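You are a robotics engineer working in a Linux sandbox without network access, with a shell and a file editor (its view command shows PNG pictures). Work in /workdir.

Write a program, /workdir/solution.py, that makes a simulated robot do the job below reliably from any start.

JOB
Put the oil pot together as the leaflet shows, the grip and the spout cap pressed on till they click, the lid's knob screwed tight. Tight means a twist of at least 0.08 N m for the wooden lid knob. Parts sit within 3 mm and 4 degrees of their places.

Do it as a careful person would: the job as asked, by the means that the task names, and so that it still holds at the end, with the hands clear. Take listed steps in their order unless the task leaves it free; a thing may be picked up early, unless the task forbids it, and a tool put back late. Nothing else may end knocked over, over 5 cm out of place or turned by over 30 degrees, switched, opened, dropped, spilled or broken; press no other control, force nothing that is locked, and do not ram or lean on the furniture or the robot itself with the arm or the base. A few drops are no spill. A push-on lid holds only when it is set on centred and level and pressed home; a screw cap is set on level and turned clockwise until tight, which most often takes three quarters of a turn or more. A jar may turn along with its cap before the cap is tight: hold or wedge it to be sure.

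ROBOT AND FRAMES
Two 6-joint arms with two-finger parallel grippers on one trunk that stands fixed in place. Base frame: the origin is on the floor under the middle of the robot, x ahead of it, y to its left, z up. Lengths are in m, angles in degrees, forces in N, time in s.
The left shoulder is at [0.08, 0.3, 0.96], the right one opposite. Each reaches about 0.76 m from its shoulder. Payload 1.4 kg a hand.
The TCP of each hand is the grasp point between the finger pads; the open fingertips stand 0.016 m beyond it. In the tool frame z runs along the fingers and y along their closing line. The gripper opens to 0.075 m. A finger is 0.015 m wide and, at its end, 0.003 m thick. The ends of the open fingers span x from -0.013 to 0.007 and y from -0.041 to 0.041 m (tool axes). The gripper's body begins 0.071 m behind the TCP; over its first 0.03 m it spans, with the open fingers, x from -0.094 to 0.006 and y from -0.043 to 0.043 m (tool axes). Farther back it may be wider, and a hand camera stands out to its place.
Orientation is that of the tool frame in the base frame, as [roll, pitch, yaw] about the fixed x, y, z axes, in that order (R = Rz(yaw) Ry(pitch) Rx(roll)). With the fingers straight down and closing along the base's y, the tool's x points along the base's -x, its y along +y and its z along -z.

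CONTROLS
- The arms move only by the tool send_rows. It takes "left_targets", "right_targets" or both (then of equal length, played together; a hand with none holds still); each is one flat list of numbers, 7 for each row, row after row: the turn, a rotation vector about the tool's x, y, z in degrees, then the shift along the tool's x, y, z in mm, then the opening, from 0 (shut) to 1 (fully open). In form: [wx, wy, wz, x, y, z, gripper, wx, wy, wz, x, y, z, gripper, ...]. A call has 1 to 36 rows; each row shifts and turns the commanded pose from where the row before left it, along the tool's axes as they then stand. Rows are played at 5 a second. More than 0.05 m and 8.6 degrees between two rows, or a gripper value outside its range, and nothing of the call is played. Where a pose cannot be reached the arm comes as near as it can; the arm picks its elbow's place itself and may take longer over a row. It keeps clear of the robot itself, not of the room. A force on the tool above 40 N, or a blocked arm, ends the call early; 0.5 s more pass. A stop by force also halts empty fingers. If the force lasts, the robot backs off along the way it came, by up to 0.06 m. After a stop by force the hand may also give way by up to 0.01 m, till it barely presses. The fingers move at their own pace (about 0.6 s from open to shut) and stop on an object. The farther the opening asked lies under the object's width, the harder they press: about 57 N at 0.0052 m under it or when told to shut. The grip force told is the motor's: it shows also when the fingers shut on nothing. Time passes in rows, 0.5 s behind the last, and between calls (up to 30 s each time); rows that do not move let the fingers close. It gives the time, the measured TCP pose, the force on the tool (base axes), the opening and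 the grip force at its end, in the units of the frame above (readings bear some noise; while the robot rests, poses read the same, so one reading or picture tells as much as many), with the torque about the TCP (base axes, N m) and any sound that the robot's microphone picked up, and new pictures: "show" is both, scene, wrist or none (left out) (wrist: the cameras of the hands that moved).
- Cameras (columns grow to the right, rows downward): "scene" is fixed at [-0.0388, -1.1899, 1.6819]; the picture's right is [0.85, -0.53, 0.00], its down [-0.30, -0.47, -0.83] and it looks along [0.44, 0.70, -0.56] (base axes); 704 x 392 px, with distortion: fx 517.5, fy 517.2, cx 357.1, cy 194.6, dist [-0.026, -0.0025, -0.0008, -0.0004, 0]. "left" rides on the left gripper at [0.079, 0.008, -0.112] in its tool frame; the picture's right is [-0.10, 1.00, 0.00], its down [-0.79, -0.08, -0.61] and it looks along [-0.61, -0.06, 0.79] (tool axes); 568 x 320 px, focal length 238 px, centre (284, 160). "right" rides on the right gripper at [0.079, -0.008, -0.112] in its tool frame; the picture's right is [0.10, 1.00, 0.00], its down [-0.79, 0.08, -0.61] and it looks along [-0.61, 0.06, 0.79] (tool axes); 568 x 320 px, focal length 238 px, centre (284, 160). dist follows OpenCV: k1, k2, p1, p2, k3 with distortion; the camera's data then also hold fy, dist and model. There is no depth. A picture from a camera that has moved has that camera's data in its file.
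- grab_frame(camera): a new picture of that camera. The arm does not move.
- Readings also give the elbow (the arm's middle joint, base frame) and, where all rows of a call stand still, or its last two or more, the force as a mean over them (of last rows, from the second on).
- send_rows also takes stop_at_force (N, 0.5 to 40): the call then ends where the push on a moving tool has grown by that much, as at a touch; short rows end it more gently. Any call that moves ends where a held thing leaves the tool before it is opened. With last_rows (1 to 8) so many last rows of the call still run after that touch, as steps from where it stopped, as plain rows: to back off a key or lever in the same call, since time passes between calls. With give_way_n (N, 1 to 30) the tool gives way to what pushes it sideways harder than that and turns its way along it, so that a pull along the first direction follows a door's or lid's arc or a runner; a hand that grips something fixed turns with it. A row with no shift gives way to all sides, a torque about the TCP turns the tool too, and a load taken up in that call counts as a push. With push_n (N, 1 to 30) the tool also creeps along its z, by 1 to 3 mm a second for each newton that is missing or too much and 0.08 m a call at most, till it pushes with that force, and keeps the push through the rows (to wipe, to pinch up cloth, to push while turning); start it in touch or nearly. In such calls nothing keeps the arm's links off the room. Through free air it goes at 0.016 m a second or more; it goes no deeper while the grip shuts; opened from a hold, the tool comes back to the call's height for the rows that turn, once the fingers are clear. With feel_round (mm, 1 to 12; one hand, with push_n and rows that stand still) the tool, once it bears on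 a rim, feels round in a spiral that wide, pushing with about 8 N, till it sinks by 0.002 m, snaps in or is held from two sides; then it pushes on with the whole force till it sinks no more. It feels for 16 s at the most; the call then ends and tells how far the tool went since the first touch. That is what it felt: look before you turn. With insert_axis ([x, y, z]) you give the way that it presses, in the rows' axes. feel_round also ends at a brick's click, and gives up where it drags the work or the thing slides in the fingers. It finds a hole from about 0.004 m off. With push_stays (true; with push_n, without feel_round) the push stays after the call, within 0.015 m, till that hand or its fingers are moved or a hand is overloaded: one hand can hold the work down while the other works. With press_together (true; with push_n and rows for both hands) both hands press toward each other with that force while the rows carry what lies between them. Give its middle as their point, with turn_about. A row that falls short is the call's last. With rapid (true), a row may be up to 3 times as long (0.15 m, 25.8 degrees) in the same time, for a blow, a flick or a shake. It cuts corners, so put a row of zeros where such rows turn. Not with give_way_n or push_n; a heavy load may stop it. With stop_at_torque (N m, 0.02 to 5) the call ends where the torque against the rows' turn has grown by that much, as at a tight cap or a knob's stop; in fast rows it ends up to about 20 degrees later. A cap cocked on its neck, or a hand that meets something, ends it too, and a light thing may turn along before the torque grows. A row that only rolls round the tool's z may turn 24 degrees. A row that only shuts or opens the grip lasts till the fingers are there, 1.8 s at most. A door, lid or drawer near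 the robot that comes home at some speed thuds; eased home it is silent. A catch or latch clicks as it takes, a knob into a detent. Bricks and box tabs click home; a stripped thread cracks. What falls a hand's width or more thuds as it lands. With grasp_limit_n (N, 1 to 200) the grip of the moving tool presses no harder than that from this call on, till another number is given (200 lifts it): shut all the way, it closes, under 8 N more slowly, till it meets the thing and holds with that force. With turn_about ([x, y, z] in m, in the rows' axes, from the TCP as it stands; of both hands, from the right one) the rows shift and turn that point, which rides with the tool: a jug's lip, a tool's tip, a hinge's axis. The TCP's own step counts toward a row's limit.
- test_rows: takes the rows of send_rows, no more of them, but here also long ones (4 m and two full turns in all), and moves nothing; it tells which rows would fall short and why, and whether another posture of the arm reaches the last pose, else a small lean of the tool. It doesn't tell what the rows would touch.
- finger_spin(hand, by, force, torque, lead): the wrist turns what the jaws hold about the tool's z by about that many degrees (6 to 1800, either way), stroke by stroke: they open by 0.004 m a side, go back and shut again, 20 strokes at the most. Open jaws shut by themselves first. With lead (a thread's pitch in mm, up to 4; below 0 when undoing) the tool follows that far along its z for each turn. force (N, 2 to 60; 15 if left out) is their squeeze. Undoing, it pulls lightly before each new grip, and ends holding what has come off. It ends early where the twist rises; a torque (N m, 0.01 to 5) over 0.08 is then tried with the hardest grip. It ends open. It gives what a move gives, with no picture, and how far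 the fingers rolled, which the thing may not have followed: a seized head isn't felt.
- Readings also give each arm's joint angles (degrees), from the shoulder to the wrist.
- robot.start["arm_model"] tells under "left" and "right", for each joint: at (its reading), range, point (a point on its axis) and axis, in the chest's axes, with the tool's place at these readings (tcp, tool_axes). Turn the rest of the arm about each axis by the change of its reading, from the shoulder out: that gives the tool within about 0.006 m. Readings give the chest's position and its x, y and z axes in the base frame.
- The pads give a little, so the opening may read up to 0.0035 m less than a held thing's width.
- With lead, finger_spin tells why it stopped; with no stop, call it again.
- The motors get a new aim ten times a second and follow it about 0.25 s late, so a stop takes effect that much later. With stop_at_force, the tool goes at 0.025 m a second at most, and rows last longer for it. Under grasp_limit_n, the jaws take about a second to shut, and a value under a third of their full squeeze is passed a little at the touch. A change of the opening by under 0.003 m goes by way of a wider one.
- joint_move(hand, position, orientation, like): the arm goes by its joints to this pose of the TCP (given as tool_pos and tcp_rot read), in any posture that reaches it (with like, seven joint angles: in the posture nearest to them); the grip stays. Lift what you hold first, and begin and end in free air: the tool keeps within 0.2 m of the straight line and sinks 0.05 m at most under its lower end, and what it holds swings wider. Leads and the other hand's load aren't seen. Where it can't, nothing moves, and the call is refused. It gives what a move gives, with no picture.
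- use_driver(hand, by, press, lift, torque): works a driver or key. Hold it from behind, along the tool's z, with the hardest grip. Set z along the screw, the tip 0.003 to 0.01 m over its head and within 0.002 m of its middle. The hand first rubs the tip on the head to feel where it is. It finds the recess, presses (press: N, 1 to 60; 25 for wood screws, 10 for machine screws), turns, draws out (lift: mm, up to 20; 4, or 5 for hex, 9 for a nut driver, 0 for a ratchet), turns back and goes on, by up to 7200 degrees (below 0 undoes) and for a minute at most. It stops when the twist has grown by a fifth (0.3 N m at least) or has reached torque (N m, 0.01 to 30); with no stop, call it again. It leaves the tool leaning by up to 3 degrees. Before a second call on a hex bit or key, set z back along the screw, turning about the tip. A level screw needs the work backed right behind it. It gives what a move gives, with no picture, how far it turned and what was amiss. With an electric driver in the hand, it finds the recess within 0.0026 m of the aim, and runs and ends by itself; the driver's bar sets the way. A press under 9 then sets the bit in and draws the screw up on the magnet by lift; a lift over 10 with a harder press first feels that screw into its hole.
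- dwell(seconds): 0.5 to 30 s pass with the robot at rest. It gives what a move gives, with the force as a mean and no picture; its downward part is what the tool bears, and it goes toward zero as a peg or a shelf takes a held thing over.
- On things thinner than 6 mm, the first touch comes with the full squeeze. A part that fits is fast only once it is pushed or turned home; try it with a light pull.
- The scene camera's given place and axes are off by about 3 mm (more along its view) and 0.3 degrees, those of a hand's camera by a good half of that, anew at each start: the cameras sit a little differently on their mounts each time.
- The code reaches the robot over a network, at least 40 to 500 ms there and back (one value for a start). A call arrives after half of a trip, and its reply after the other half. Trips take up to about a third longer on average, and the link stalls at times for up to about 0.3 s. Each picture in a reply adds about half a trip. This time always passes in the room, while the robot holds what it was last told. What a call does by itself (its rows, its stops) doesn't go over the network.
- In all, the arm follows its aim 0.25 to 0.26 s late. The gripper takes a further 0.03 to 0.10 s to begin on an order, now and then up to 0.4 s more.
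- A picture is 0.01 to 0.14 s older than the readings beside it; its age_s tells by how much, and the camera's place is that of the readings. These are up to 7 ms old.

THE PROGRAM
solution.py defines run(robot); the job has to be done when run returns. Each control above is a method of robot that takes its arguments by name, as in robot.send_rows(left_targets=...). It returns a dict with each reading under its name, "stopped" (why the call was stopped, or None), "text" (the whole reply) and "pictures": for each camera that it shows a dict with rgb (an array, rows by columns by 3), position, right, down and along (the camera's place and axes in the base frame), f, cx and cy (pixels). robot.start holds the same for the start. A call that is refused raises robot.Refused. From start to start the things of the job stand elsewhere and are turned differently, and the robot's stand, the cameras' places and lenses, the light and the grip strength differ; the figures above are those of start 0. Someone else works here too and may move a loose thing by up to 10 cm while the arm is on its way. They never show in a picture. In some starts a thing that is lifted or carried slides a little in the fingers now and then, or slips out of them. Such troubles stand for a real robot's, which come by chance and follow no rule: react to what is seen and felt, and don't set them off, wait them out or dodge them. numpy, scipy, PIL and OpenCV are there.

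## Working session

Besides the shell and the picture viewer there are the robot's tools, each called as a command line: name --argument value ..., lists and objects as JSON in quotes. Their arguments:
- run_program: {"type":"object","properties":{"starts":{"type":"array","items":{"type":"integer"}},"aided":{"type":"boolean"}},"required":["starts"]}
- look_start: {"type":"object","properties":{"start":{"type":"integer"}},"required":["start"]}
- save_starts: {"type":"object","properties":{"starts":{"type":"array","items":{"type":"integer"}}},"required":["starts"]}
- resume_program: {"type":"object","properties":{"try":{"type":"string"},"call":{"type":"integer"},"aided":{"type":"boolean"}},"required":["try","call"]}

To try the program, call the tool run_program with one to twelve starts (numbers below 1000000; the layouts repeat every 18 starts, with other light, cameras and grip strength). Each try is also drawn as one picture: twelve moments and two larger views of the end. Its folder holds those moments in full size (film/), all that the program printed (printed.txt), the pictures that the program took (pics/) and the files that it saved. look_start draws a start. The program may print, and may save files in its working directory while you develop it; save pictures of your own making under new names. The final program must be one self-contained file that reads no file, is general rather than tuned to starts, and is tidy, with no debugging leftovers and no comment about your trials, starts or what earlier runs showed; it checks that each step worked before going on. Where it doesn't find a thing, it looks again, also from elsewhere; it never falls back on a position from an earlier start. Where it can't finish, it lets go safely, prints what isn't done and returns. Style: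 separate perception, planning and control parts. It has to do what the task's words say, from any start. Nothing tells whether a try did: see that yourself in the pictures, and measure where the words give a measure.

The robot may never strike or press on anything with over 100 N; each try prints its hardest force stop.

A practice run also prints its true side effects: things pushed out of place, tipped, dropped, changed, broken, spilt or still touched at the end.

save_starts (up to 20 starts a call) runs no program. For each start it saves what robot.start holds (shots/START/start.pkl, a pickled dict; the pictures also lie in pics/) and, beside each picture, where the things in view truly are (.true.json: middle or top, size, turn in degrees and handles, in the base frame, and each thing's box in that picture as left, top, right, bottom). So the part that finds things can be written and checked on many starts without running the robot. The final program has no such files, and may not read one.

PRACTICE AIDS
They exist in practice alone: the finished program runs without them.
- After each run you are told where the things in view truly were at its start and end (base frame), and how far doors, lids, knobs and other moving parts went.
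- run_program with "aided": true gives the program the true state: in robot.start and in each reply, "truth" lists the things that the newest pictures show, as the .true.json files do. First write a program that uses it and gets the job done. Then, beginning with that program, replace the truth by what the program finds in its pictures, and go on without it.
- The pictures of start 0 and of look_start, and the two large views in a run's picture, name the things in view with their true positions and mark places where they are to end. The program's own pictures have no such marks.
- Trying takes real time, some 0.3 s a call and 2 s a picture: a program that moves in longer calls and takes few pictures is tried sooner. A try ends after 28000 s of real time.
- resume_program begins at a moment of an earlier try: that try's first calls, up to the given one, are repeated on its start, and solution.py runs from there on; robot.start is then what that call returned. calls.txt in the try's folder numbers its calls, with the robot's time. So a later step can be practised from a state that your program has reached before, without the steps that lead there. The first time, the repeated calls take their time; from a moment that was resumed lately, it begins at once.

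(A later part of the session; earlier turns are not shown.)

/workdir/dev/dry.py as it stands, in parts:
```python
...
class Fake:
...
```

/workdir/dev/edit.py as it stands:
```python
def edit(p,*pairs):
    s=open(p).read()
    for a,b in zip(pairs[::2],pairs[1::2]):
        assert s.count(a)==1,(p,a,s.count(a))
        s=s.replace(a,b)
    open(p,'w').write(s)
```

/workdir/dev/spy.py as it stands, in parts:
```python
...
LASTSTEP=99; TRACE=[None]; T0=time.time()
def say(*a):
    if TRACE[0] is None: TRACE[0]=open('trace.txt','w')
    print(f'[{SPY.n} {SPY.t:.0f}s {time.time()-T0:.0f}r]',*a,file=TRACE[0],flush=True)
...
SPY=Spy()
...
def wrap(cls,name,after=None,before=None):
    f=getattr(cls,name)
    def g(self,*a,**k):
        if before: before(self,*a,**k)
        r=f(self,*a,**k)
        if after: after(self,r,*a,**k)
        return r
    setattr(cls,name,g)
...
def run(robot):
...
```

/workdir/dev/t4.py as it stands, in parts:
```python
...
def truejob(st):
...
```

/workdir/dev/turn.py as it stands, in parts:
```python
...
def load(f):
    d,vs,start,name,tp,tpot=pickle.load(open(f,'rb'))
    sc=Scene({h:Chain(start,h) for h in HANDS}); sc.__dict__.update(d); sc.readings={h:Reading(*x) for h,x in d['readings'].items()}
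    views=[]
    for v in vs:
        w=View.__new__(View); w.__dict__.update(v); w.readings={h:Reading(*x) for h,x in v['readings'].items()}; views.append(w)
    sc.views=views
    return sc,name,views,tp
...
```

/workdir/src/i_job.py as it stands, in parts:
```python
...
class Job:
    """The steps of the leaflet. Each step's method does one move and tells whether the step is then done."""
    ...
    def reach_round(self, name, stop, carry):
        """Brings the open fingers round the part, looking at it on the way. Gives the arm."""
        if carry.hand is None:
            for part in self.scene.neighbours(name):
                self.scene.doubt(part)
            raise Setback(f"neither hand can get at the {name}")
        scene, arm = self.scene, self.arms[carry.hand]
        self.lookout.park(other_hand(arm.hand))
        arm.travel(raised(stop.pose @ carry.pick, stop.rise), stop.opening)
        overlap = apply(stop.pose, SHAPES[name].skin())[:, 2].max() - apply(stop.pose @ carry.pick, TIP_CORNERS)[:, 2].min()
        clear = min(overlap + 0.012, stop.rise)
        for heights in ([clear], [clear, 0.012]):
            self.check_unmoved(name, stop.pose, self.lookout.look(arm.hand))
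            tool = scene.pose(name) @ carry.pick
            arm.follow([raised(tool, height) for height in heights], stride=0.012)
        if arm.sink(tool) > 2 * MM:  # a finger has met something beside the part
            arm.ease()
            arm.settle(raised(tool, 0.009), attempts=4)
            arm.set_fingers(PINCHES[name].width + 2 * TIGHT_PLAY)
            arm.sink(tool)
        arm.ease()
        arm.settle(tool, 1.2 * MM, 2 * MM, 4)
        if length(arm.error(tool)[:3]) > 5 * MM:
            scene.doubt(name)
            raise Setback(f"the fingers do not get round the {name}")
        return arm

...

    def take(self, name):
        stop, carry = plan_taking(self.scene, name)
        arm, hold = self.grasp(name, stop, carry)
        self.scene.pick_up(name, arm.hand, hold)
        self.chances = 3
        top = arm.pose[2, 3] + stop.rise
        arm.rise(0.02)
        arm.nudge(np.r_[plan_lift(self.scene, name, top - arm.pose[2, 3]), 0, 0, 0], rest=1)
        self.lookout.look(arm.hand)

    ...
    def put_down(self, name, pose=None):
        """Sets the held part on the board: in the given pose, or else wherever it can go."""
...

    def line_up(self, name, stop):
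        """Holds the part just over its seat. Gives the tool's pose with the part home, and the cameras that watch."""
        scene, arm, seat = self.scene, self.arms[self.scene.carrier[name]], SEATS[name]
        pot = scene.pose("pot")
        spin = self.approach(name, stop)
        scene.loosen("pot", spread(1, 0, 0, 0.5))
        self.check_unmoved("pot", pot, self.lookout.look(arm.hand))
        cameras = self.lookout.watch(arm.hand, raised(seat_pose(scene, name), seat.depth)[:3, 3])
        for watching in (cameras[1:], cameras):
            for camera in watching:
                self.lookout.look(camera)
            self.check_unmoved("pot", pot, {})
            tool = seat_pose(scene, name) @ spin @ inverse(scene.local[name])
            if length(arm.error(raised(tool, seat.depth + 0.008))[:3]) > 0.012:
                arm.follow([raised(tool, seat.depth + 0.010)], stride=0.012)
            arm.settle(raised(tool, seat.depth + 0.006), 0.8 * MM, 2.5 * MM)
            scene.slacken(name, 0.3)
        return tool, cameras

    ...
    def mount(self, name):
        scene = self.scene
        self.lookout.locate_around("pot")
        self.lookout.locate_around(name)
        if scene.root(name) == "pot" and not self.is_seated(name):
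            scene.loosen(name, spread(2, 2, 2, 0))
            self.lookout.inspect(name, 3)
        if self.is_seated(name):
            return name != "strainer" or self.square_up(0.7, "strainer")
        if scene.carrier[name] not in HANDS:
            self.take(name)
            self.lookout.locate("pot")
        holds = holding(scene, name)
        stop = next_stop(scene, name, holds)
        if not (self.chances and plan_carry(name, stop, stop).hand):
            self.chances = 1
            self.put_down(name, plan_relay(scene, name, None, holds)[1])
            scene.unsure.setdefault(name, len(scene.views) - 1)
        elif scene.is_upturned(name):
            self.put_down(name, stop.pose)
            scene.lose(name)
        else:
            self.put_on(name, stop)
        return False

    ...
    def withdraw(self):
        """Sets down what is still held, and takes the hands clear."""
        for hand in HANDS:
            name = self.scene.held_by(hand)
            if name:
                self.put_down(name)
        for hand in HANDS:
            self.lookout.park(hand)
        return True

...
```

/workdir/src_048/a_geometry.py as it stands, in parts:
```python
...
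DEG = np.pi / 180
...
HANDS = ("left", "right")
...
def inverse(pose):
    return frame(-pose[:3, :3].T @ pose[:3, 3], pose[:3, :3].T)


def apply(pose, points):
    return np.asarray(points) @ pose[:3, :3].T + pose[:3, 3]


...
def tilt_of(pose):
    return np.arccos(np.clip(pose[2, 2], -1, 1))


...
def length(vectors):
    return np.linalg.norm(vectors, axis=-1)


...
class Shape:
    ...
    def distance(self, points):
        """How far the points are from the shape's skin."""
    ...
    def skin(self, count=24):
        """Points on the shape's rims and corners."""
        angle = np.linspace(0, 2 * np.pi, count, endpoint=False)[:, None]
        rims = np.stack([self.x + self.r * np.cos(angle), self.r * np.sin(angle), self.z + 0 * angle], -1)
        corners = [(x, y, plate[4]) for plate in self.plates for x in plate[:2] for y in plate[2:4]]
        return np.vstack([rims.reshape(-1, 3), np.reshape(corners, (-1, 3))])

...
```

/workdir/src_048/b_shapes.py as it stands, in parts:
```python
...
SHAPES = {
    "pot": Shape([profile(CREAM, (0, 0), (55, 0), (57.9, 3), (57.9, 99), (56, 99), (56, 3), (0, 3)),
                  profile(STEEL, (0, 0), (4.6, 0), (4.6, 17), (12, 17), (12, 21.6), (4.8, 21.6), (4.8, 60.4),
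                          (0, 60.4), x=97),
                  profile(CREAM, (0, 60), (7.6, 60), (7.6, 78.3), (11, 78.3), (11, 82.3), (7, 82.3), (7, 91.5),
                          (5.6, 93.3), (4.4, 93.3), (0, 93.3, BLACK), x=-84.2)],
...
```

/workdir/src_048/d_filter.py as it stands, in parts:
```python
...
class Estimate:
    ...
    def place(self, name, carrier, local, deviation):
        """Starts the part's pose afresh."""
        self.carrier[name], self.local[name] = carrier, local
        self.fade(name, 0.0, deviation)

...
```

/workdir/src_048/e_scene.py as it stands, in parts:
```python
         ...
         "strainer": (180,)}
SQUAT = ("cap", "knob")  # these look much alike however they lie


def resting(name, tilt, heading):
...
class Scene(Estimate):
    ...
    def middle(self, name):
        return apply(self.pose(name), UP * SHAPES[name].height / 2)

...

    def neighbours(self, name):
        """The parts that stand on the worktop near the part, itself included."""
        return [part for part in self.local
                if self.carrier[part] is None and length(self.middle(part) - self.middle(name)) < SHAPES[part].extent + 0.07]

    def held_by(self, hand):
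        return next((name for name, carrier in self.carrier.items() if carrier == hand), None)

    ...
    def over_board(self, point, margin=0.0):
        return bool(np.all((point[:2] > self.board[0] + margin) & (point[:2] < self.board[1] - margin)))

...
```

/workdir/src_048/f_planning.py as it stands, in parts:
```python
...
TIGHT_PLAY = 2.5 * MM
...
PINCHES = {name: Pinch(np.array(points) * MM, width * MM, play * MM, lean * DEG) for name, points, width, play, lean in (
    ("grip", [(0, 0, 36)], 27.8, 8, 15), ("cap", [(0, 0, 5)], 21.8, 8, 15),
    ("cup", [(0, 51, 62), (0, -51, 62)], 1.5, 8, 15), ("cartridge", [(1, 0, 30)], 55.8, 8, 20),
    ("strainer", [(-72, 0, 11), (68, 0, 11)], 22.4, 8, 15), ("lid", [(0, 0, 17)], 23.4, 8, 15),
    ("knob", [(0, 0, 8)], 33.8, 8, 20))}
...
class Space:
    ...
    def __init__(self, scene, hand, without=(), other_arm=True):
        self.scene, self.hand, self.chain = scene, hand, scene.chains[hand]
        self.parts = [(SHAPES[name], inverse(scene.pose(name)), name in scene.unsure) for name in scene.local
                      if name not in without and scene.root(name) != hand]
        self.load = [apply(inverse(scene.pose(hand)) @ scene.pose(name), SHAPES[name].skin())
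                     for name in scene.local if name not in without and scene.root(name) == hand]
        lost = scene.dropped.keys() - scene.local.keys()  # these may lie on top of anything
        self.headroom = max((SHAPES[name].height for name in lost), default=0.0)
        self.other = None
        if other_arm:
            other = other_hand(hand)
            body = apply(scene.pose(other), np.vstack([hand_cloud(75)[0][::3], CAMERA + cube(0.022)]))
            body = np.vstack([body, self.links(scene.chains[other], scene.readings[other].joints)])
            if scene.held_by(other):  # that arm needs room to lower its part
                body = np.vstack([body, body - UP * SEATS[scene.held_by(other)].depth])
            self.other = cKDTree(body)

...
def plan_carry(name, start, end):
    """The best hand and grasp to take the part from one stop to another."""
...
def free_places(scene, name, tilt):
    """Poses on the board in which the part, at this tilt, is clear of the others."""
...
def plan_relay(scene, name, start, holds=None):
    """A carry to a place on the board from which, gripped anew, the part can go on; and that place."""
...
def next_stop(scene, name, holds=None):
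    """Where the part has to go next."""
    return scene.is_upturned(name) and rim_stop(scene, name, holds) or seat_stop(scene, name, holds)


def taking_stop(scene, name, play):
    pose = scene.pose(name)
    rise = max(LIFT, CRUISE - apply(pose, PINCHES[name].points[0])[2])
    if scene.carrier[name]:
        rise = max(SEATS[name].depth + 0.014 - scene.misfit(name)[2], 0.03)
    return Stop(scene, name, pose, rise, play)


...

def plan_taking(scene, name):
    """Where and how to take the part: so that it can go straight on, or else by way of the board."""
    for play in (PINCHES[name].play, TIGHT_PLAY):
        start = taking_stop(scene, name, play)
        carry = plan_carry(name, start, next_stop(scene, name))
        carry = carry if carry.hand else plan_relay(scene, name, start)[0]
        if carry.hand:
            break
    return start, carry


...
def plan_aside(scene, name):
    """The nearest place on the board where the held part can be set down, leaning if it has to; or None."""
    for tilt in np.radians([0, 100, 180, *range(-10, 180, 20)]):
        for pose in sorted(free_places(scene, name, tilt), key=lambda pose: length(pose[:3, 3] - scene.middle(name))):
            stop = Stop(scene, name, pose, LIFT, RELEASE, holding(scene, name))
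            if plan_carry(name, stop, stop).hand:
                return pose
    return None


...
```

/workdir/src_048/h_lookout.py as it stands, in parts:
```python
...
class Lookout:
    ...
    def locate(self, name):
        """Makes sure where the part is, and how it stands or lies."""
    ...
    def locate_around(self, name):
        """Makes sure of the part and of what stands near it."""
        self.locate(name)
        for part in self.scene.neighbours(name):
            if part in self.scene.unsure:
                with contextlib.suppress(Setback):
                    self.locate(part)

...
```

View /workdir/runs/048_start293/film.png

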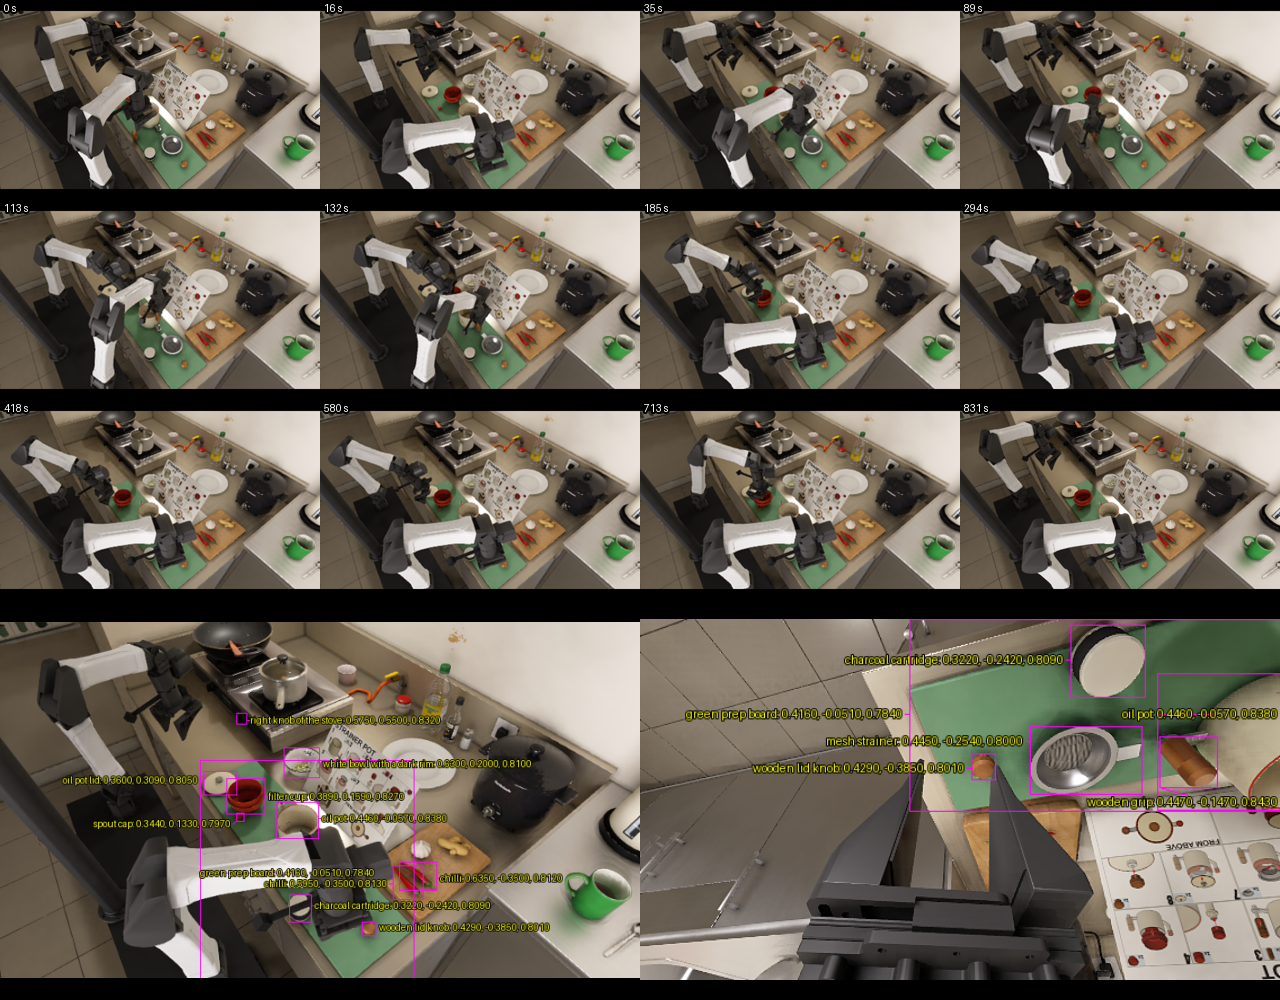

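```bash
cd /workdir && python - <<'E'
import sys; sys.path.insert(0,'dev')
from edit import edit
edit('src/e_scene.py','''    def neighbours(self, name):
        """The parts that stand on the worktop near the part, itself included."""
        return [part for part in self.local
                if self.carrier[part] is None and length(self.middle(part) - self.middle(name)) < SHAPES[part].extent + 0.07]
''','''    def clearances(self, spot):
        """About how far each part that stands on the worktop is from the spot."""
        return {part: length(self.middle(part) - spot) - SHAPES[part].extent for part in self.local if not self.carrier[part]}

    def neighbours(self, spot):
        """The parts that stand on the worktop near the spot, nearest first."""
        clearances = self.clearances(spot)
        return sorted((part for part in clearances if clearances[part] < ELBOW_ROOM), key=clearances.get)

    def lost(self):
        """The parts that have left the fingers and have not been found again."""
        return [name for name in self.dropped if name not in self.local]
''')
edit('src/e_scene.py','''SQUAT = ("cap", "knob")  # these look much alike however they lie
''','''SQUAT = ("cap", "knob")  # these look much alike however they lie
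ELBOW_ROOM = 0.07  # what stands nearer to a part than this may be in a hand's way
''')
edit('src/f_planning.py','''        lost = scene.dropped.keys() - scene.local.keys()  # these may lie on top of anything
        self.headroom = max((SHAPES[name].height for name in lost), default=0.0)
''','''        self.headroom = max((SHAPES[name].height for name in scene.lost()), default=0.0)  # they may lie on anything
''')
edit('src/f_planning.py','''def plan_taking(scene, name):
    """Where and how to take the part: so that it can go straight on, or else by way of the board."""
    for play in (PINCHES[name].play, TIGHT_PLAY):
        start = taking_stop(scene, name, play)
        carry = plan_carry(name, start, next_stop(scene, name))
        carry = carry if carry.hand else plan_relay(scene, name, start)[0]
        if carry.hand:
            break
    return start, carry
''','''def blockers(scene, name, stop):
    """The loose parts that may be why no hand can hold this one at the stop."""
    if plan_carry(name, stop, stop).hand:
        return []
    return [part for part in scene.neighbours(stop.pose[:3, 3]) if part not in (name, "pot", *scene.unsure)]


def plan_taking(scene, name):
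    """Which part to take, at which stop and how.

    That is the wanted part, to go on straight or by way of the board; failing that, one that is in its way.
    """
    end = next_stop(scene, name)
    for play in (PINCHES[name].play, TIGHT_PLAY):
        start = taking_stop(scene, name, play)
        carry = plan_carry(name, start, end)
        carry = carry if carry.hand else plan_relay(scene, name, start)[0]
        if carry.hand:
            return name, start, carry
    for part in blockers(scene, name, start) + blockers(scene, name, end):
        stop = taking_stop(scene, part, PINCHES[part].play)
        clearing = plan_carry(part, stop, stop)
        if clearing.hand and list(free_places(scene, part, 0)):
            return part, stop, clearing
    return name, start, carry
''')
edit('src/f_planning.py','''    """The nearest place on the board where the held part can be set down, leaning if it has to; or None."""
    for tilt in np.radians([0, 100, 180, *range(-10, 180, 20)]):
        for pose in sorted(free_places(scene, name, tilt), key=lambda pose: length(pose[:3, 3] - scene.middle(name))):
''','''    """A near and roomy place on the board where the held part can be set down, leaning if it has to; or None."""
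    def cost(pose):
        room = min(scene.clearances(pose[:3, 3]).values(), default=np.inf) - SHAPES[name].radius
        return length(pose[:3, 3] - scene.middle(name)) - 4 * min(room, ELBOW_ROOM)

    for tilt in np.radians([0, 100, 180, *range(-10, 180, 20)]):
        for pose in sorted(free_places(scene, name, tilt), key=cost):
''')
edit('src/h_lookout.py','self.scene.neighbours(name)','self.scene.neighbours(self.scene.middle(name))')
edit('src/i_job.py','self.scene.neighbours(name)','self.scene.neighbours(self.scene.middle(name))')
edit('src/i_job.py','''    def take(self, name):
        stop, carry = plan_taking(self.scene, name)
''','''    def take(self, name, stop, carry):
''')
edit('src/i_job.py','''    def line_up(self, name, stop):''','''    def empty_hands(self, keep=None):
        for name in map(self.scene.held_by, HANDS):
            if name and name != keep:
                self.put_down(name)

    def line_up(self, name, stop):''')
edit('src/i_job.py','''        self.lookout.locate_around("pot")
        self.lookout.locate_around(name)
''','''        self.empty_hands(keep=name)
        for part in dict.fromkeys(["pot", *scene.lost(), name]):
            self.lookout.locate_around(part)
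''')
edit('src/i_job.py','''            self.take(name)
            self.lookout.locate("pot")
''','''            self.take(*plan_taking(scene, name))
            if scene.carrier[name] not in HANDS:  # another part has to be set aside first
                return False
            self.lookout.locate("pot")
''')
edit('src/i_job.py','''        for hand in HANDS:
            name = self.scene.held_by(hand)
            if name:
                self.put_down(name)
        for hand in HANDS:
''','''        self.empty_hands()
        for hand in HANDS:
''')
E
grep -n "neighbours\|plan_taking\|\.take\b\|'take'" src/*.py dev/spy.py dev/dry.py dev/near.py dev/drop.py dev/short.py; awk 'length>125{print FILENAME": "FNR}' src/*.py; cat dev/near.py; cat mk.sh
```

```text
src/e_scene.py:66:    def neighbours(self, spot):
src/f_planning.py:76:            box = np.linspace(box.take(0, axis), box.take(1, axis), count, axis=axis)
src/f_planning.py:326:    return [part for part in scene.neighbours(stop.pose[:3, 3]) if part not in (name, "pot", *scene.unsure)]
src/f_planning.py:329:def plan_taking(scene, name):
src/h_lookout.py:136:        for part in self.scene.neighbours(self.scene.middle(name)):
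src/i_job.py:34:            for part in self.scene.neighbours(self.scene.middle(name)):
src/i_job.py:288:            self.take(*plan_taking(scene, name))
dev/spy.py:84:wrap(Job,'take',lambda self,r,name:say('took',name,self.scene.carrier[name],'lean',round(180-tilt_of(self.scene.local[name])/DEG),tdiff(self.scene,name)))
src/e_scene.py: 64
import sys,inspect; sys.argv=sys.argv[:1]
exec(open('/workdir/dev/ov.py').read().split("if __name__")[0])
src=open('/workdir/src/c_vision.py').read(); f=src[src.index('def visible_edges'):src.index('def select')]
NEAR=[0.04]; exec(f.replace('> 0.04)','> NEAR[0])'))
ims=[]
for run in ('044_start10','033_start100','030_start172','033_start10','033_start4','028_start148'):
    try: V=views(run)
    except Exception as e: print(run,e); continue
    for i,(v,Ps,arms) in V.items():
        if v.camera=='scene' or 'strainer' not in Ps: continue
        T=Ps['strainer']; d=SHAPES['strainer'].distance(inverse(T)[None,:3,3])[0]
        if d>0.04: continue
        oth=[arms]+[(SHAPES[k],P) for k,P in Ps.items() if k!='strainer']+[(Backdrop(np.zeros((2,2))),arms[1])]
        out=[]
        for near in (0.04,0.012):
            NEAR[0]=near; fit=fit_shape(v,SHAPES['strainer'],T,np.diag(spread(3,4,3,1.5)**2),oth,36,sure=True)
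            out.append('%.2f/%d %s'%(fit.share,fit.count,(pose_to_step(inverse(T)@fit.pose)/spread(1,1,1,1)).round(1)))
        print(run,i,v.camera,'d %.0f'%(d*1000),' | '.join(out))
        if (run,i) in (('044_start10',77),('044_start10',84),('044_start10',68),('044_start10',97)):
            ims.append(np.ascontiguousarray(overlay(v,[(SHAPES['strainer'],fit.pose)],1.4,[arms])[::-1,::-1]))
save(ims,'ov.png',2)
#!/bin/sh
cd /workdir; cat src/[a-z]_*.py > solution.py; [ $# -eq 0 ] && sed -i 's/self\.surprise/surprise/' solution.py && python dev/clean.py
for f in "$@"; do cat dev/$f.py >> solution.py; done; python -m py_compile solution.py
```

```bash
cd /workdir && cat dev/dry.py | head -60; cat dev/spy.py; cat dev/short.py; ls shots | tr '\n' ' '
```

```text
# dry run with a perfect kinematic robot and no pictures
exec(open('/workdir/dev/t4.py').read().split("if __name__")[0])
os.makedirs('/tmp/dry',exist_ok=True); os.chdir('/tmp/dry')
class V:
    def __init__(s,c): s.camera=c
View=V
def _add(self,camera,picture): self.views.append(V(camera)); return self.views[-1]
def _study(self,view):
    for n in self.local: self.doubts[n]=0
    return {n:True for n in self.local if self.is_tracked(n)}
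Scene.add_view=_add; Scene.study=_study
Scene.find_tab=lambda self,v:True; Scene.find_turn=lambda self,n,v:is_plain(10,1,1,1); Scene.find_lie=lambda self,n,v:True; Scene.recent_views=lambda self,n:[]
def _survey(self):
    for h,a in self.arms.items(): a.follow([rest_pose(self.scene.chains[h])])
    return True
Lookout.survey=_survey
exec(open('/workdir/dev/spy.py').read()); keep=lambda *a:0; TRACE[0]=open('/tmp/dry/trace.txt','w')
class Fake:
    class Refused(Exception): pass
    def __init__(s,S): s.start=S; s.r={k:v for k,v in S.items() if k!='pictures'}; s.P={h:read_hand(S,h).pose for h in HANDS}; s.C={h:Chain(S,h) for h in HANDS}; s.tw=0; s.pics=0
    def grab_frame(s,camera): return dict(s.r,pictures={camera:0})
    def send_rows(s,**k):
        r=s.r=dict(s.r,text='',stopped=None,pictures={h:0 for h in HANDS}); s.pics+='show' in k
        for h in HANDS:
            if h+'_targets' not in k: continue
            for row in np.reshape(k[h+'_targets'],(-1,7)):
                assert length(row[:3])<8.6 and length(row[3:6])<50 and 0<=row[6]<=1,row
                s.P[h]=s.P[h]@step_to_pose(np.r_[row[3:6]*MM,row[:3]*DEG]); r['time_s']+=.2
            r['time_s']+=.7; P=s.P[h]; sc=SPY.job.scene
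            r[h+'_tool_pos']=P[:3,3].copy(); r[h+'_tcp_rot']=Rotation.from_matrix(P[:3,:3]).as_euler('xyz',degrees=True)
            r[h+'_joint angles']=np.insert(s.C[h].solve(P)/DEG,2,0); r[h+'_gripper_width']=row[6]*.075 or WIDTH[0]
        if any(f.name=='press_on' for f in traceback.extract_stack()) and not any(f.name=='sink' for f in traceback.extract_stack()): r['text']='heard: snap'
        if 'stop_at_torque' in k:
            s.tw+=1
            if s.tw>9: r['stopped']='torque'; sc.turn('strainer',-2*DEG); sc.local['lid'][0,3]+=.004
        return r
WIDTH=[0]; wrap(Arm,'pinch',None,lambda self,n:WIDTH.__setitem__(0,PINCHES[n].width))
for st in sys.argv[1:]:
    t=truejob(int(st)); S=pickle.load(open(f'/workdir/shots/{st}/start.pkl','rb')); SPY.robot=Fake(S); SPY.n=0
    job=SPY.job=Job(SPY); job.first=S; job.skip=0; job.step=-1; job.scene.board=t.scene.board
    for n in t.scene.local: job.scene.place(n,None,t.scene.local[n],U)
    job.run(); print(st,'calls',SPY.n,'pics',SPY.robot.pics,'time',SPY.t)


import pickle, os, time, traceback
np.set_printoptions(suppress=True,linewidth=220,precision=1)
U=spread(1,1,1,1)
TN={'pot':'oil pot','cup':'filter cup','lid':'oil pot lid','strainer':'mesh strainer','cartridge':'charcoal cartridge','grip':'wooden grip','knob':'wooden lid knob','cap':'spout cap'}
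MID={'pot':[7,0,50],'strainer':[0,-13.5,12.3],'cup':[0,0,39],'lid':[0,0,17.4],'cartridge':[0,0,21],'grip':[0,0,33],'knob':[0,0,13],'cap':[0,0,9]}
LASTSTEP=99; TRACE=[None]; T0=time.time()
def say(*a):
    if TRACE[0] is None: TRACE[0]=open('trace.txt','w')
    print(f'[{SPY.n} {SPY.t:.0f}s {time.time()-T0:.0f}r]',*a,file=TRACE[0],flush=True)
class Spy:
    def __init__(s): s.n=0; s.log=[]; s.truth={}; s.pics=[]; s.last=None; s.t=0; s.quiet=0; s.viewn=[]
    def see(s,r):
        for th in r.get('truth') or []: s.truth[th['name']]=th
    def __getattr__(s,k):
        f=getattr(s.robot,k)
        if k in('start','Refused'): return f
        def call(**kw):
            r=f(**kw); s.n+=1; s.see(r); s.last=r
            s.log.append(dict(r,call=k,args=kw,n=s.n))
            odd=[l for l in r['text'].split('\n') if l.strip() and not l.startswith(('time_s','left_','right_','chest','truth','stops so far','head pan','left joints allow','right joints allow'))]
            if k!='grab_frame' and (r['stopped'] or (odd and 'show' not in kw) or 'heard' in r['text']): say('  TEXT',{a:b for a,b in kw.items() if 'targets' not in a},' | '.join(odd)[:400])
            if r.get('time_s'): s.t=r['time_s']
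            return r
        return call
SPY=Spy()
def tdiff(scene,n):
    th=SPY.truth.get(TN[n])
    if th is None or n not in scene.local: return ''
    T=scene.pose(n); return f"err{(apply(T,np.array(MID[n])*MM)-th['centre'])*1000} tilt {tilt_of(T)/DEG:.1f}/{th['tilt']}"+(f" yaw {wrapped(yaw_of(T)-th['yaw']*DEG)/DEG:.1f}" if n in('pot','strainer') else '')
def tpose(n):
    th=SPY.truth.get(TN[n]); return th and upright(th['centre'],th['yaw']*DEG)@frame(-np.array(MID[n])*MM)
def tmis(n):
    if tpose(n) is None or tpose('pot') is None: return ''
    m=pose_to_step(inverse(tpose('pot')@frame(foot_on_pot(n)))@tpose(n))/U
    return f"TRUE{m[:3]} t{SPY.truth[TN[n]]['tilt']}"+(f" y{m[5]:.0f}" if n=='strainer' else '')
def wrap(cls,name,after=None,before=None):
    f=getattr(cls,name)
    def g(self,*a,**k):
        if before: before(self,*a,**k)
        r=f(self,*a,**k)
        if after: after(self,r,*a,**k)
        return r
    setattr(cls,name,g)
NOTES=[]; LAST={}
_cs=colour_share
def colour_share(*a): LAST['col']=_cs(*a); return LAST['col']
_ip=is_plain
def is_plain(*a): LAST['plain']=np.array(a[:2],float); return _ip(*a)
wrap(Scene,'fit',lambda self,r,*a:LAST.update(fit=r))
wrap(Scene,'sightings',lambda self,r,*a:LAST.update(sight=r))
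def _b(self,*a): self.surprise=-1
def _a(self,r,view,name,*a):
    f=LAST['fit']
    if f and not SPY.quiet: NOTES.append(f"{name[:4]}{'+' if r else '?' if r is None else '-'}%.2f/%d/%.1f/%.1f/%.0f"%(f.share,f.count,*LAST['col'],self.surprise))
wrap(Scene,'confirm',_a,_b)
wrap(Scene,'add_view',lambda self,r,*a:SPY.viewn.append(SPY.n))
def keep(self,view):
    st=self.setting(view); i=self.views.index(view)
    SPY.pics.append(dict(n=SPY.viewn[i],i=i,cam=view.camera,P={n:self.in_view(view,n)[0] for n in self.local},arms=(st[0][0].planes,st[0][0].first,st[0][1])))
def _a(self,r,view):
    say('look',self.views.index(view),view.camera,' '.join(NOTES).replace('0.','.')); NOTES.clear(); keep(self,view)
wrap(Scene,'study',_a)
wrap(Scene,'search',lambda self,r,view,name,*a:(LAST.get('sight') or a[1:]==(180,)) and say('  search',self.views.index(view),name,r,[(round(float(s),2),(p[:2,3]*1000).round().tolist(),round(tilt_of(p)/DEG)) for s,p in LAST.get('sight',[])[:2]],tdiff(self,name)),lambda *a:LAST.pop('sight',0))
wrap(Scene,'find_turn',lambda self,r,name,v:say('  turn',name,r,len(v),LAST['plain'],tdiff(self,name)))
def _b(self,name,v): SPY.quiet=1; LAST['plain']=None
def _a(self,r,name,v): SPY.quiet=0; say('  lie',name,r,len(v),LAST['plain'] is not None and LAST['plain']*100,tdiff(self,name))
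wrap(Scene,'find_lie',_a,_b)
wrap(Scene,'lose',None,lambda self,name:say('LOST',name,self.pose(name)[:3,3]*1000,'by',self.carrier[name]))
wrap(Arm,'settle',lambda self,r,goal,*a,**k:say('  settle',self.hand,self.error(goal)/U))
wrap(Arm,'set_fingers',lambda self,r,o,**k:say('  fingers',self.hand,round(o*1000,1),'->',round(self.reading.opening*1000,1),SPY.last[self.hand+'_gripper_force']))
wrap(Arm,'travel',lambda self,r,goal,*a:say('  travel',self.hand,goal[:3,3]*1000,'q',(self.reading.joints/DEG).round(),'err',self.error(goal)/U))
wrap(Arm,'back_off',lambda self,r:say('  backoff',self.hand,self.pose[:3,3]*1000))
SINK=[]
def _st(self): return '%.1f,%.1f,%.1f L%.0f F%.0f'%(*(-self.error(SINK[0])[:3]*1000),self.lag[2]*1000,self.reading.force[2])
wrap(Arm,'move',lambda self,r,*a,**k:SINK and SINK.append(_st(self)))
def _a(self,r,*a,**k): say('  sink',round(r*1000,1),' | '.join(SINK[1:][-9:])); del SINK[1:]
def _b(self,goal,*a,**k): SINK[:]=[goal]
wrap(Arm,'sink',_a,_b)
wrap(Job,'press_on',lambda self,*a:say('  press',' | '.join(SINK[1:])))
def stack(sc,*names):
    for n in names: n in sc.local and say('   SITS',n,sc.misfit(n)/U,tmis(n))
wrap(Job,'take',lambda self,r,name:say('took',name,self.scene.carrier[name],'lean',round(180-tilt_of(self.scene.local[name])/DEG),tdiff(self.scene,name)))
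wrap(Job,'line_up',lambda self,r,name,stop:say('lined',name,tdiff(self.scene,name),'pot',tdiff(self.scene,'pot'),r[1]))
wrap(Job,'put_on',lambda self,r,name,stop:(say('PUT',name,'pot',SPY.truth.get(TN['pot'],{}).get('centre'),SPY.truth.get(TN['pot'],{}).get('yaw')),stack(self.scene,name)))
wrap(Job,'put_down',lambda self,r,name,pose:say('PUTDOWN',name,pose[:3,3]*1000,tdiff(self.scene,name)))
wrap(Job,'slide',lambda self,r,name:say('SLID',r,name,self.scene.pose(name)[:3,3]*1000),lambda self,name:(checkpoint(self,'slide'),say('SLIDE',name,self.scene.pose(name)[:3,3]*1000)))
wrap(Job,'push_tab',lambda self,r:say('PUSHED',r))
wrap(Lookout,'inspect_top',lambda self,r:stack(self.scene,'strainer'))
wrap(Lookout,'inspect',lambda self,r,name,*a:(say('inspected',name,len(r)),stack(self.scene,*[n for n in('cup','strainer','lid',name)[:3+(name not in LOOSE)] if self.scene.root(n)=='pot'])))
wrap(Lookout,'seek',lambda self,r,name:say('found',name,tdiff(self.scene,name)),lambda self,name:say('SEEK',name))
REL=[None,0]
def _rel():
    t=SPY.truth
    if TN['knob'] not in t or TN['lid'] not in t: return ''
    rel=t[TN['knob']]['yaw']-t[TN['lid']]['yaw']
    if REL[0] is not None: REL[1]+=wrapped((rel-REL[0]+40)*DEG)/DEG-40
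    REL[0]=rel; return f"REL {REL[1]:.0f} lidyaw {t[TN['lid']]['yaw']} knobz {t[TN['knob']]['foot_top_z'][0]-t[TN['lid']]['foot_top_z'][0]:.3f} t{t[TN['knob']]['tilt']}"
wrap(Arm,'twist',lambda self,r,axis,angle,shift,*a,**k:say('  twist',round(angle/DEG),'stop',r,'shift',shift[:2]*1000),lambda self,axis,*a,**k:say('  before',_rel(),'lid',self.scene.misfit('lid')[:2]*1000,tmis('lid'),'str',tmis('strainer'),'cup',tmis('cup'),'inhand',apply(inverse(self.pose),axis)*1000))
wrap(Job,'recover',lambda self,r:checkpoint(self,'rec'),lambda self:say('SETBACK',traceback.format_exc().strip().split('\n')[-1][:200]))
OPS=[]; DEPTH=[0]
def record(name):
    f=getattr(Scene,name)
    def g(self,*a):
        if not DEPTH[0]:
            b=[('view',self.views.index(x)) if isinstance(x,View) else ('views',[self.views.index(v) for v in x]) if isinstance(x,list) else ('reply',SPY.n) if isinstance(x,dict) else x for x in a]
            OPS.append((name,b,SPY.n,dict(self.unsure)))
        DEPTH[0]+=1
        try: return f(self,*a)
        finally: DEPTH[0]-=1
    setattr(Scene,name,g)
for _n in 'note add_view find_board study search_missing make_sure search search_seat pick_up slacken loosen place leave_on_board stir lose disbelieve leave_on_pot leave_shifted doubt find_turn find_tab'.split():
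    if hasattr(Scene,_n): record(_n)
SK=('mean','covariance','local','carrier','board','unsure','doubts','dropped','mishaps')
def checkpoint(job,tag):
    sc=job.scene
    pickle.dump(dict(n=SPY.n,start={k:v for k,v in job.first.items() if k!='pictures'},scene={k:getattr(sc,k) for k in SK},readings={h:tuple(sc.readings[h]) for h in HANDS},arms={h:(a.aim,a.opening) for h,a in job.arms.items()},step=job.step,slides=job.slides,screwed=job.screwed,truth=SPY.truth),open(f'ck_{SPY.n}.pkl','wb')); say('CHECKPOINT',tag)
def restore(job,ck):
    for k,v in ck['scene'].items(): setattr(job.scene,k,v)
    for h,a in job.arms.items(): a.aim,a.opening=ck['arms'][h]
    job.scene.readings={h:Reading(*ck['readings'][h]) for h in HANDS}
    job.scene.unsure={n:0 for n in job.scene.unsure}; job.slides=ck['slides']; job.screwed=ck['screwed']; job.chances=3; job.first=ck['start']; SPY.n=ck['n']; SPY.truth.update(ck['truth']); job.skip=ck['step']
_attempt=Job.attempt
def attempt(self,step):
    self.step+=1
    if self.step<self.skip or self.step>LASTSTEP: return True
    if self.step==1: [say(n,tdiff(self.scene,n)) for n in SHAPES]
    if self.step: checkpoint(self,f'step {self.step}')
    return _attempt(self,step)
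Job.attempt=attempt
def run(robot):
    SPY.robot=robot; SPY.see(robot.start); SPY.log.append(dict(robot.start,call='start',n=0))
    if robot.start.get('time_s',1)>0:
        ck=pickle.load(open(open('/workdir/dev/resume.txt').read().strip(),'rb')); SPY.start=ck['start']; job=Job(SPY); restore(job,ck); SPY.log[0]['ck']=ck
    else:
        job=Job(SPY); job.first=robot.start; job.skip=0
    job.step=-1; SPY.job=job
    try:
        job.run(); SPY.grab_frame(camera='scene'); say('END'); stack(job.scene,*SEATS); say(_rel())
    except Exception: traceback.print_exc(); say(traceback.format_exc())
    pickle.dump((SPY.log,SPY.pics),open('spy.pkl','wb')); pickle.dump(OPS,open('ops.pkl','wb'))
_pl=plan_lift
def plan_lift(scene,name,rise):
    r=_pl(scene,name,rise); say('LIFT',name,r*1000,'wanted',round((scene.board[0,0]+0.07-scene.middle(name)[0])*1000)); return r
LASTSTEP=4
Job.ATTEMPTS=8
import builtins
def print(*a,**k):
    if k.get("file") or not str(a[0]).startswith(("Done","The oil")): builtins.print(*a,**k)
0 1 10 100 101 102 103 104 105 106 107 108 109 11 110 111 112 113 114 115 116 117 118 119 12 120 121 122 123 124 125 126 127 128 129 13 130 131 132 133 134 135 136 137 138 139 14 140 141 142 143 144 145 146 147 148 149 15 150 151 152 153 16 17 2 241 27 28 29 3 31 35 4 5 6 7 8 9 
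```

```bash
cd /workdir && export OMP_NUM_THREADS=1 && python - <<'E'
import sys; sys.path.insert(0,'dev')
from edit import edit
edit('src/e_scene.py','''        return {part: length(self.middle(part) - spot) - SHAPES[part].extent for part in self.local if not self.carrier[part]}
''','''        return {part: length(self.middle(part) - spot) - SHAPES[part].extent for part in self.local
                if self.carrier[part] is None}
''')
edit('dev/spy.py',"lambda self,r,name:say('took'","lambda self,r,name,*a:say('took'")
edit('dev/spy.py',"lambda self,r,name,pose:say('PUTDOWN',name,pose[:3,3]*1000,","lambda self,r,name,pose=None:say('PUTDOWN',name,self.scene.pose(name)[:3,3]*1000,")
E
cat > dev/block.py <<'E'
s=open('/workdir/dev/dry.py').read(); exec(s.split("for st in sys.argv")[0])
import builtins
OUT=[]
def print(*a,**k): builtins.print(*a,**k) if k.get('file') else OUT.append(str(a[0]).replace('Done: ','+').replace('put the ',''))
wrap(Job,'put_down',lambda self,r,name,pose=None:OUT.append('DOWN %s %s t%.0f'%(name,(self.scene.pose(name)[:2,3]*1000).round(),tilt_of(self.scene.pose(name))/DEG)))
for seed in range(int(sys.argv[1]),int(sys.argv[2])):
    rng=np.random.default_rng(seed); st=seed%18
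    t=truejob(st); S=pickle.load(open(f'/workdir/shots/{st}/start.pkl','rb')); SPY.robot=Fake(S); SPY.n=0
    L=t.scene.local
    for k in range(5000):
        if k%100==0: mover,target=[('cup','cap'),('cup','grip'),('strainer','cap'),('cup','post'),('cap','cup'),('cap','pot'),('grip','pot'),('pot','cap'),('lid','cap')][rng.integers(9)]
        c=apply(L['pot'],np.array([.097,0,0])) if target=='post' else L[target][:3,3]
        P=L[mover].copy(); P[:2,3]=c[:2]+rng.uniform(-.12,.12,2)
        if not t.scene.over_board(P[:3,3],.03): continue
        sk=apply(P,SHAPES[mover].skin(48))
        d={n:min(SHAPES[n].distance(apply(inverse(L[n]),sk)).min(),SHAPES[mover].distance(apply(inverse(P)@L[n],SHAPES[n].skin(48))).min()) for n in L if n!=mover}
        foot=lambda n:{'cup':.031,'strainer':.032}.get(n,SHAPES[n].radius)
        if min(d.values())>.004 and d['pot' if target=='post' else target]<.012 and all(length((P-L[n])[:2,3])>foot(n)+foot(mover) for n in d) and (target!='post' or length(P[:3,3]-c)<.08): break
    L[mover]=P; LASTSTEP=1 if 'grip' in (mover,target) or target=='post' else 2; Job.ATTEMPTS=4
    job=SPY.job=Job(SPY); job.first=S; job.skip=0; job.step=-1; job.scene.board=t.scene.board
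    for n in L: job.scene.place(n,None,L[n],U)
    t0=time.time(); OUT.clear()
    try: job.run()
    except Exception: traceback.print_exc()
    builtins.print(seed,mover,'by',target,(P[:2,3]*1000).round(),'%.0fs'%(time.time()-t0),' '.join(OUT[1:-9+LASTSTEP-1] if 'Not' not in OUT[-1] else OUT[1:]),flush=True)
E
(timeout 1500 python dev/block.py 0 40 > /tmp/block.txt 2>&1 &) ; ./mk.sh spy short; sleep 60; cat /tmp/block.txt
```

```text
0 cap by pot [ 446. -158.] 7s +grip on. +cap on.
```

run_program --starts '[293]' --aided true

```text
start 293: the program ran to its end; ended at 342 s after 183 calls; force stops 0; side effects: none; picture: runs/049_start293/film.png
truly, at the start (base frame, m): oil pot middle [0.446, -0.057, 0.838], turned -89.0 degrees; filter cup middle [0.453, 0.145, 0.827], turned -89.0 degrees; charcoal cartridge middle [0.322, -0.242, 0.809], turned 46.0 degrees; mesh strainer middle [0.445, -0.254, 0.8], turned -178.0 degrees; oil pot lid middle [0.36, 0.309, 0.805], turned 26.0 degrees; wooden lid knob middle [0.429, -0.385, 0.801], turned 19.0 degrees; wooden grip middle [0.312, -0.11, 0.821], turned -82.0 degrees; spout cap middle [0.344, 0.133, 0.797], turned -113.0 degrees; green prep board middle [0.416, -0.051, 0.784], turned -89.0 degrees; white bowl with a dark rim middle [0.63, 0.2, 0.81], turned -90.0 degrees; right knob of the stove middle [0.575, 0.55, 0.832], turned to 0.0 degrees (shut 0.0, open 160.0); chilli middle [0.595, -0.35, 0.813], turned -96.0 degrees; oil pot leaflet middle [0.665, -0.055, 0.9], turned -90.0 degrees
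truly, at the end (base frame, m): oil pot middle [0.446, -0.057, 0.838], turned -89.0 degrees; filter cup middle [0.444, -0.05, 0.871], turned -98.0 degrees; charcoal cartridge middle [0.444, -0.05, 0.857], turned 70.0 degrees; mesh strainer middle [0.445, -0.254, 0.8], turned -178.0 degrees; oil pot lid middle [0.36, 0.309, 0.805], turned 26.0 degrees; wooden lid knob middle [0.429, -0.385, 0.801], turned 19.0 degrees; wooden grip middle [0.447, -0.147, 0.843], turned -105.0 degrees; spout cap middle [0.445, 0.034, 0.879], turned -76.0 degrees; green prep board middle [0.416, -0.051, 0.784], turned -89.0 degrees; oil pot leaflet middle [0.665, -0.055, 0.9], turned -90.0 degrees; top drawer middle [0.521, 0.131, 0.672], slid to 0.0 (shut 0.0, open 0.475); white bowl with a dark rim middle [0.63, 0.2, 0.81], turned -90.0 degrees; chilli middle [0.595, -0.35, 0.813], turned -96.0 degrees; garlic bulb middle [0.7, -0.3, 0.828], turned -90.0 degrees; chilli middle [0.635, -0.35, 0.812], turned -82.0 degrees; wooden board middle [0.7, -0.345, 0.791], turned 0.0 degrees
truly, parts that move: right knob of the stove turns from 0 (shut) to 160 (open) degrees: 0 at the start, 0 to 0 on the way, 0 at the end; top drawer slides from 0 (shut) to 475 (open) mm: 0 at the start, 0 to 0 on the way, 0 at the end; second drawer slides from 0 (shut) to 475 (open) mm: 0 at the start, 0 to 0 on the way, 0 at the end; third drawer slides from 0 (shut) to 475 (open) mm: 0 at the start, 0 to 0 on the way, 0 at the end; dry goods cupboard door turns from 0 (shut) to 108 (open) degrees: 0 at the start, 0 to 0 on the way, 0 at the end
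```

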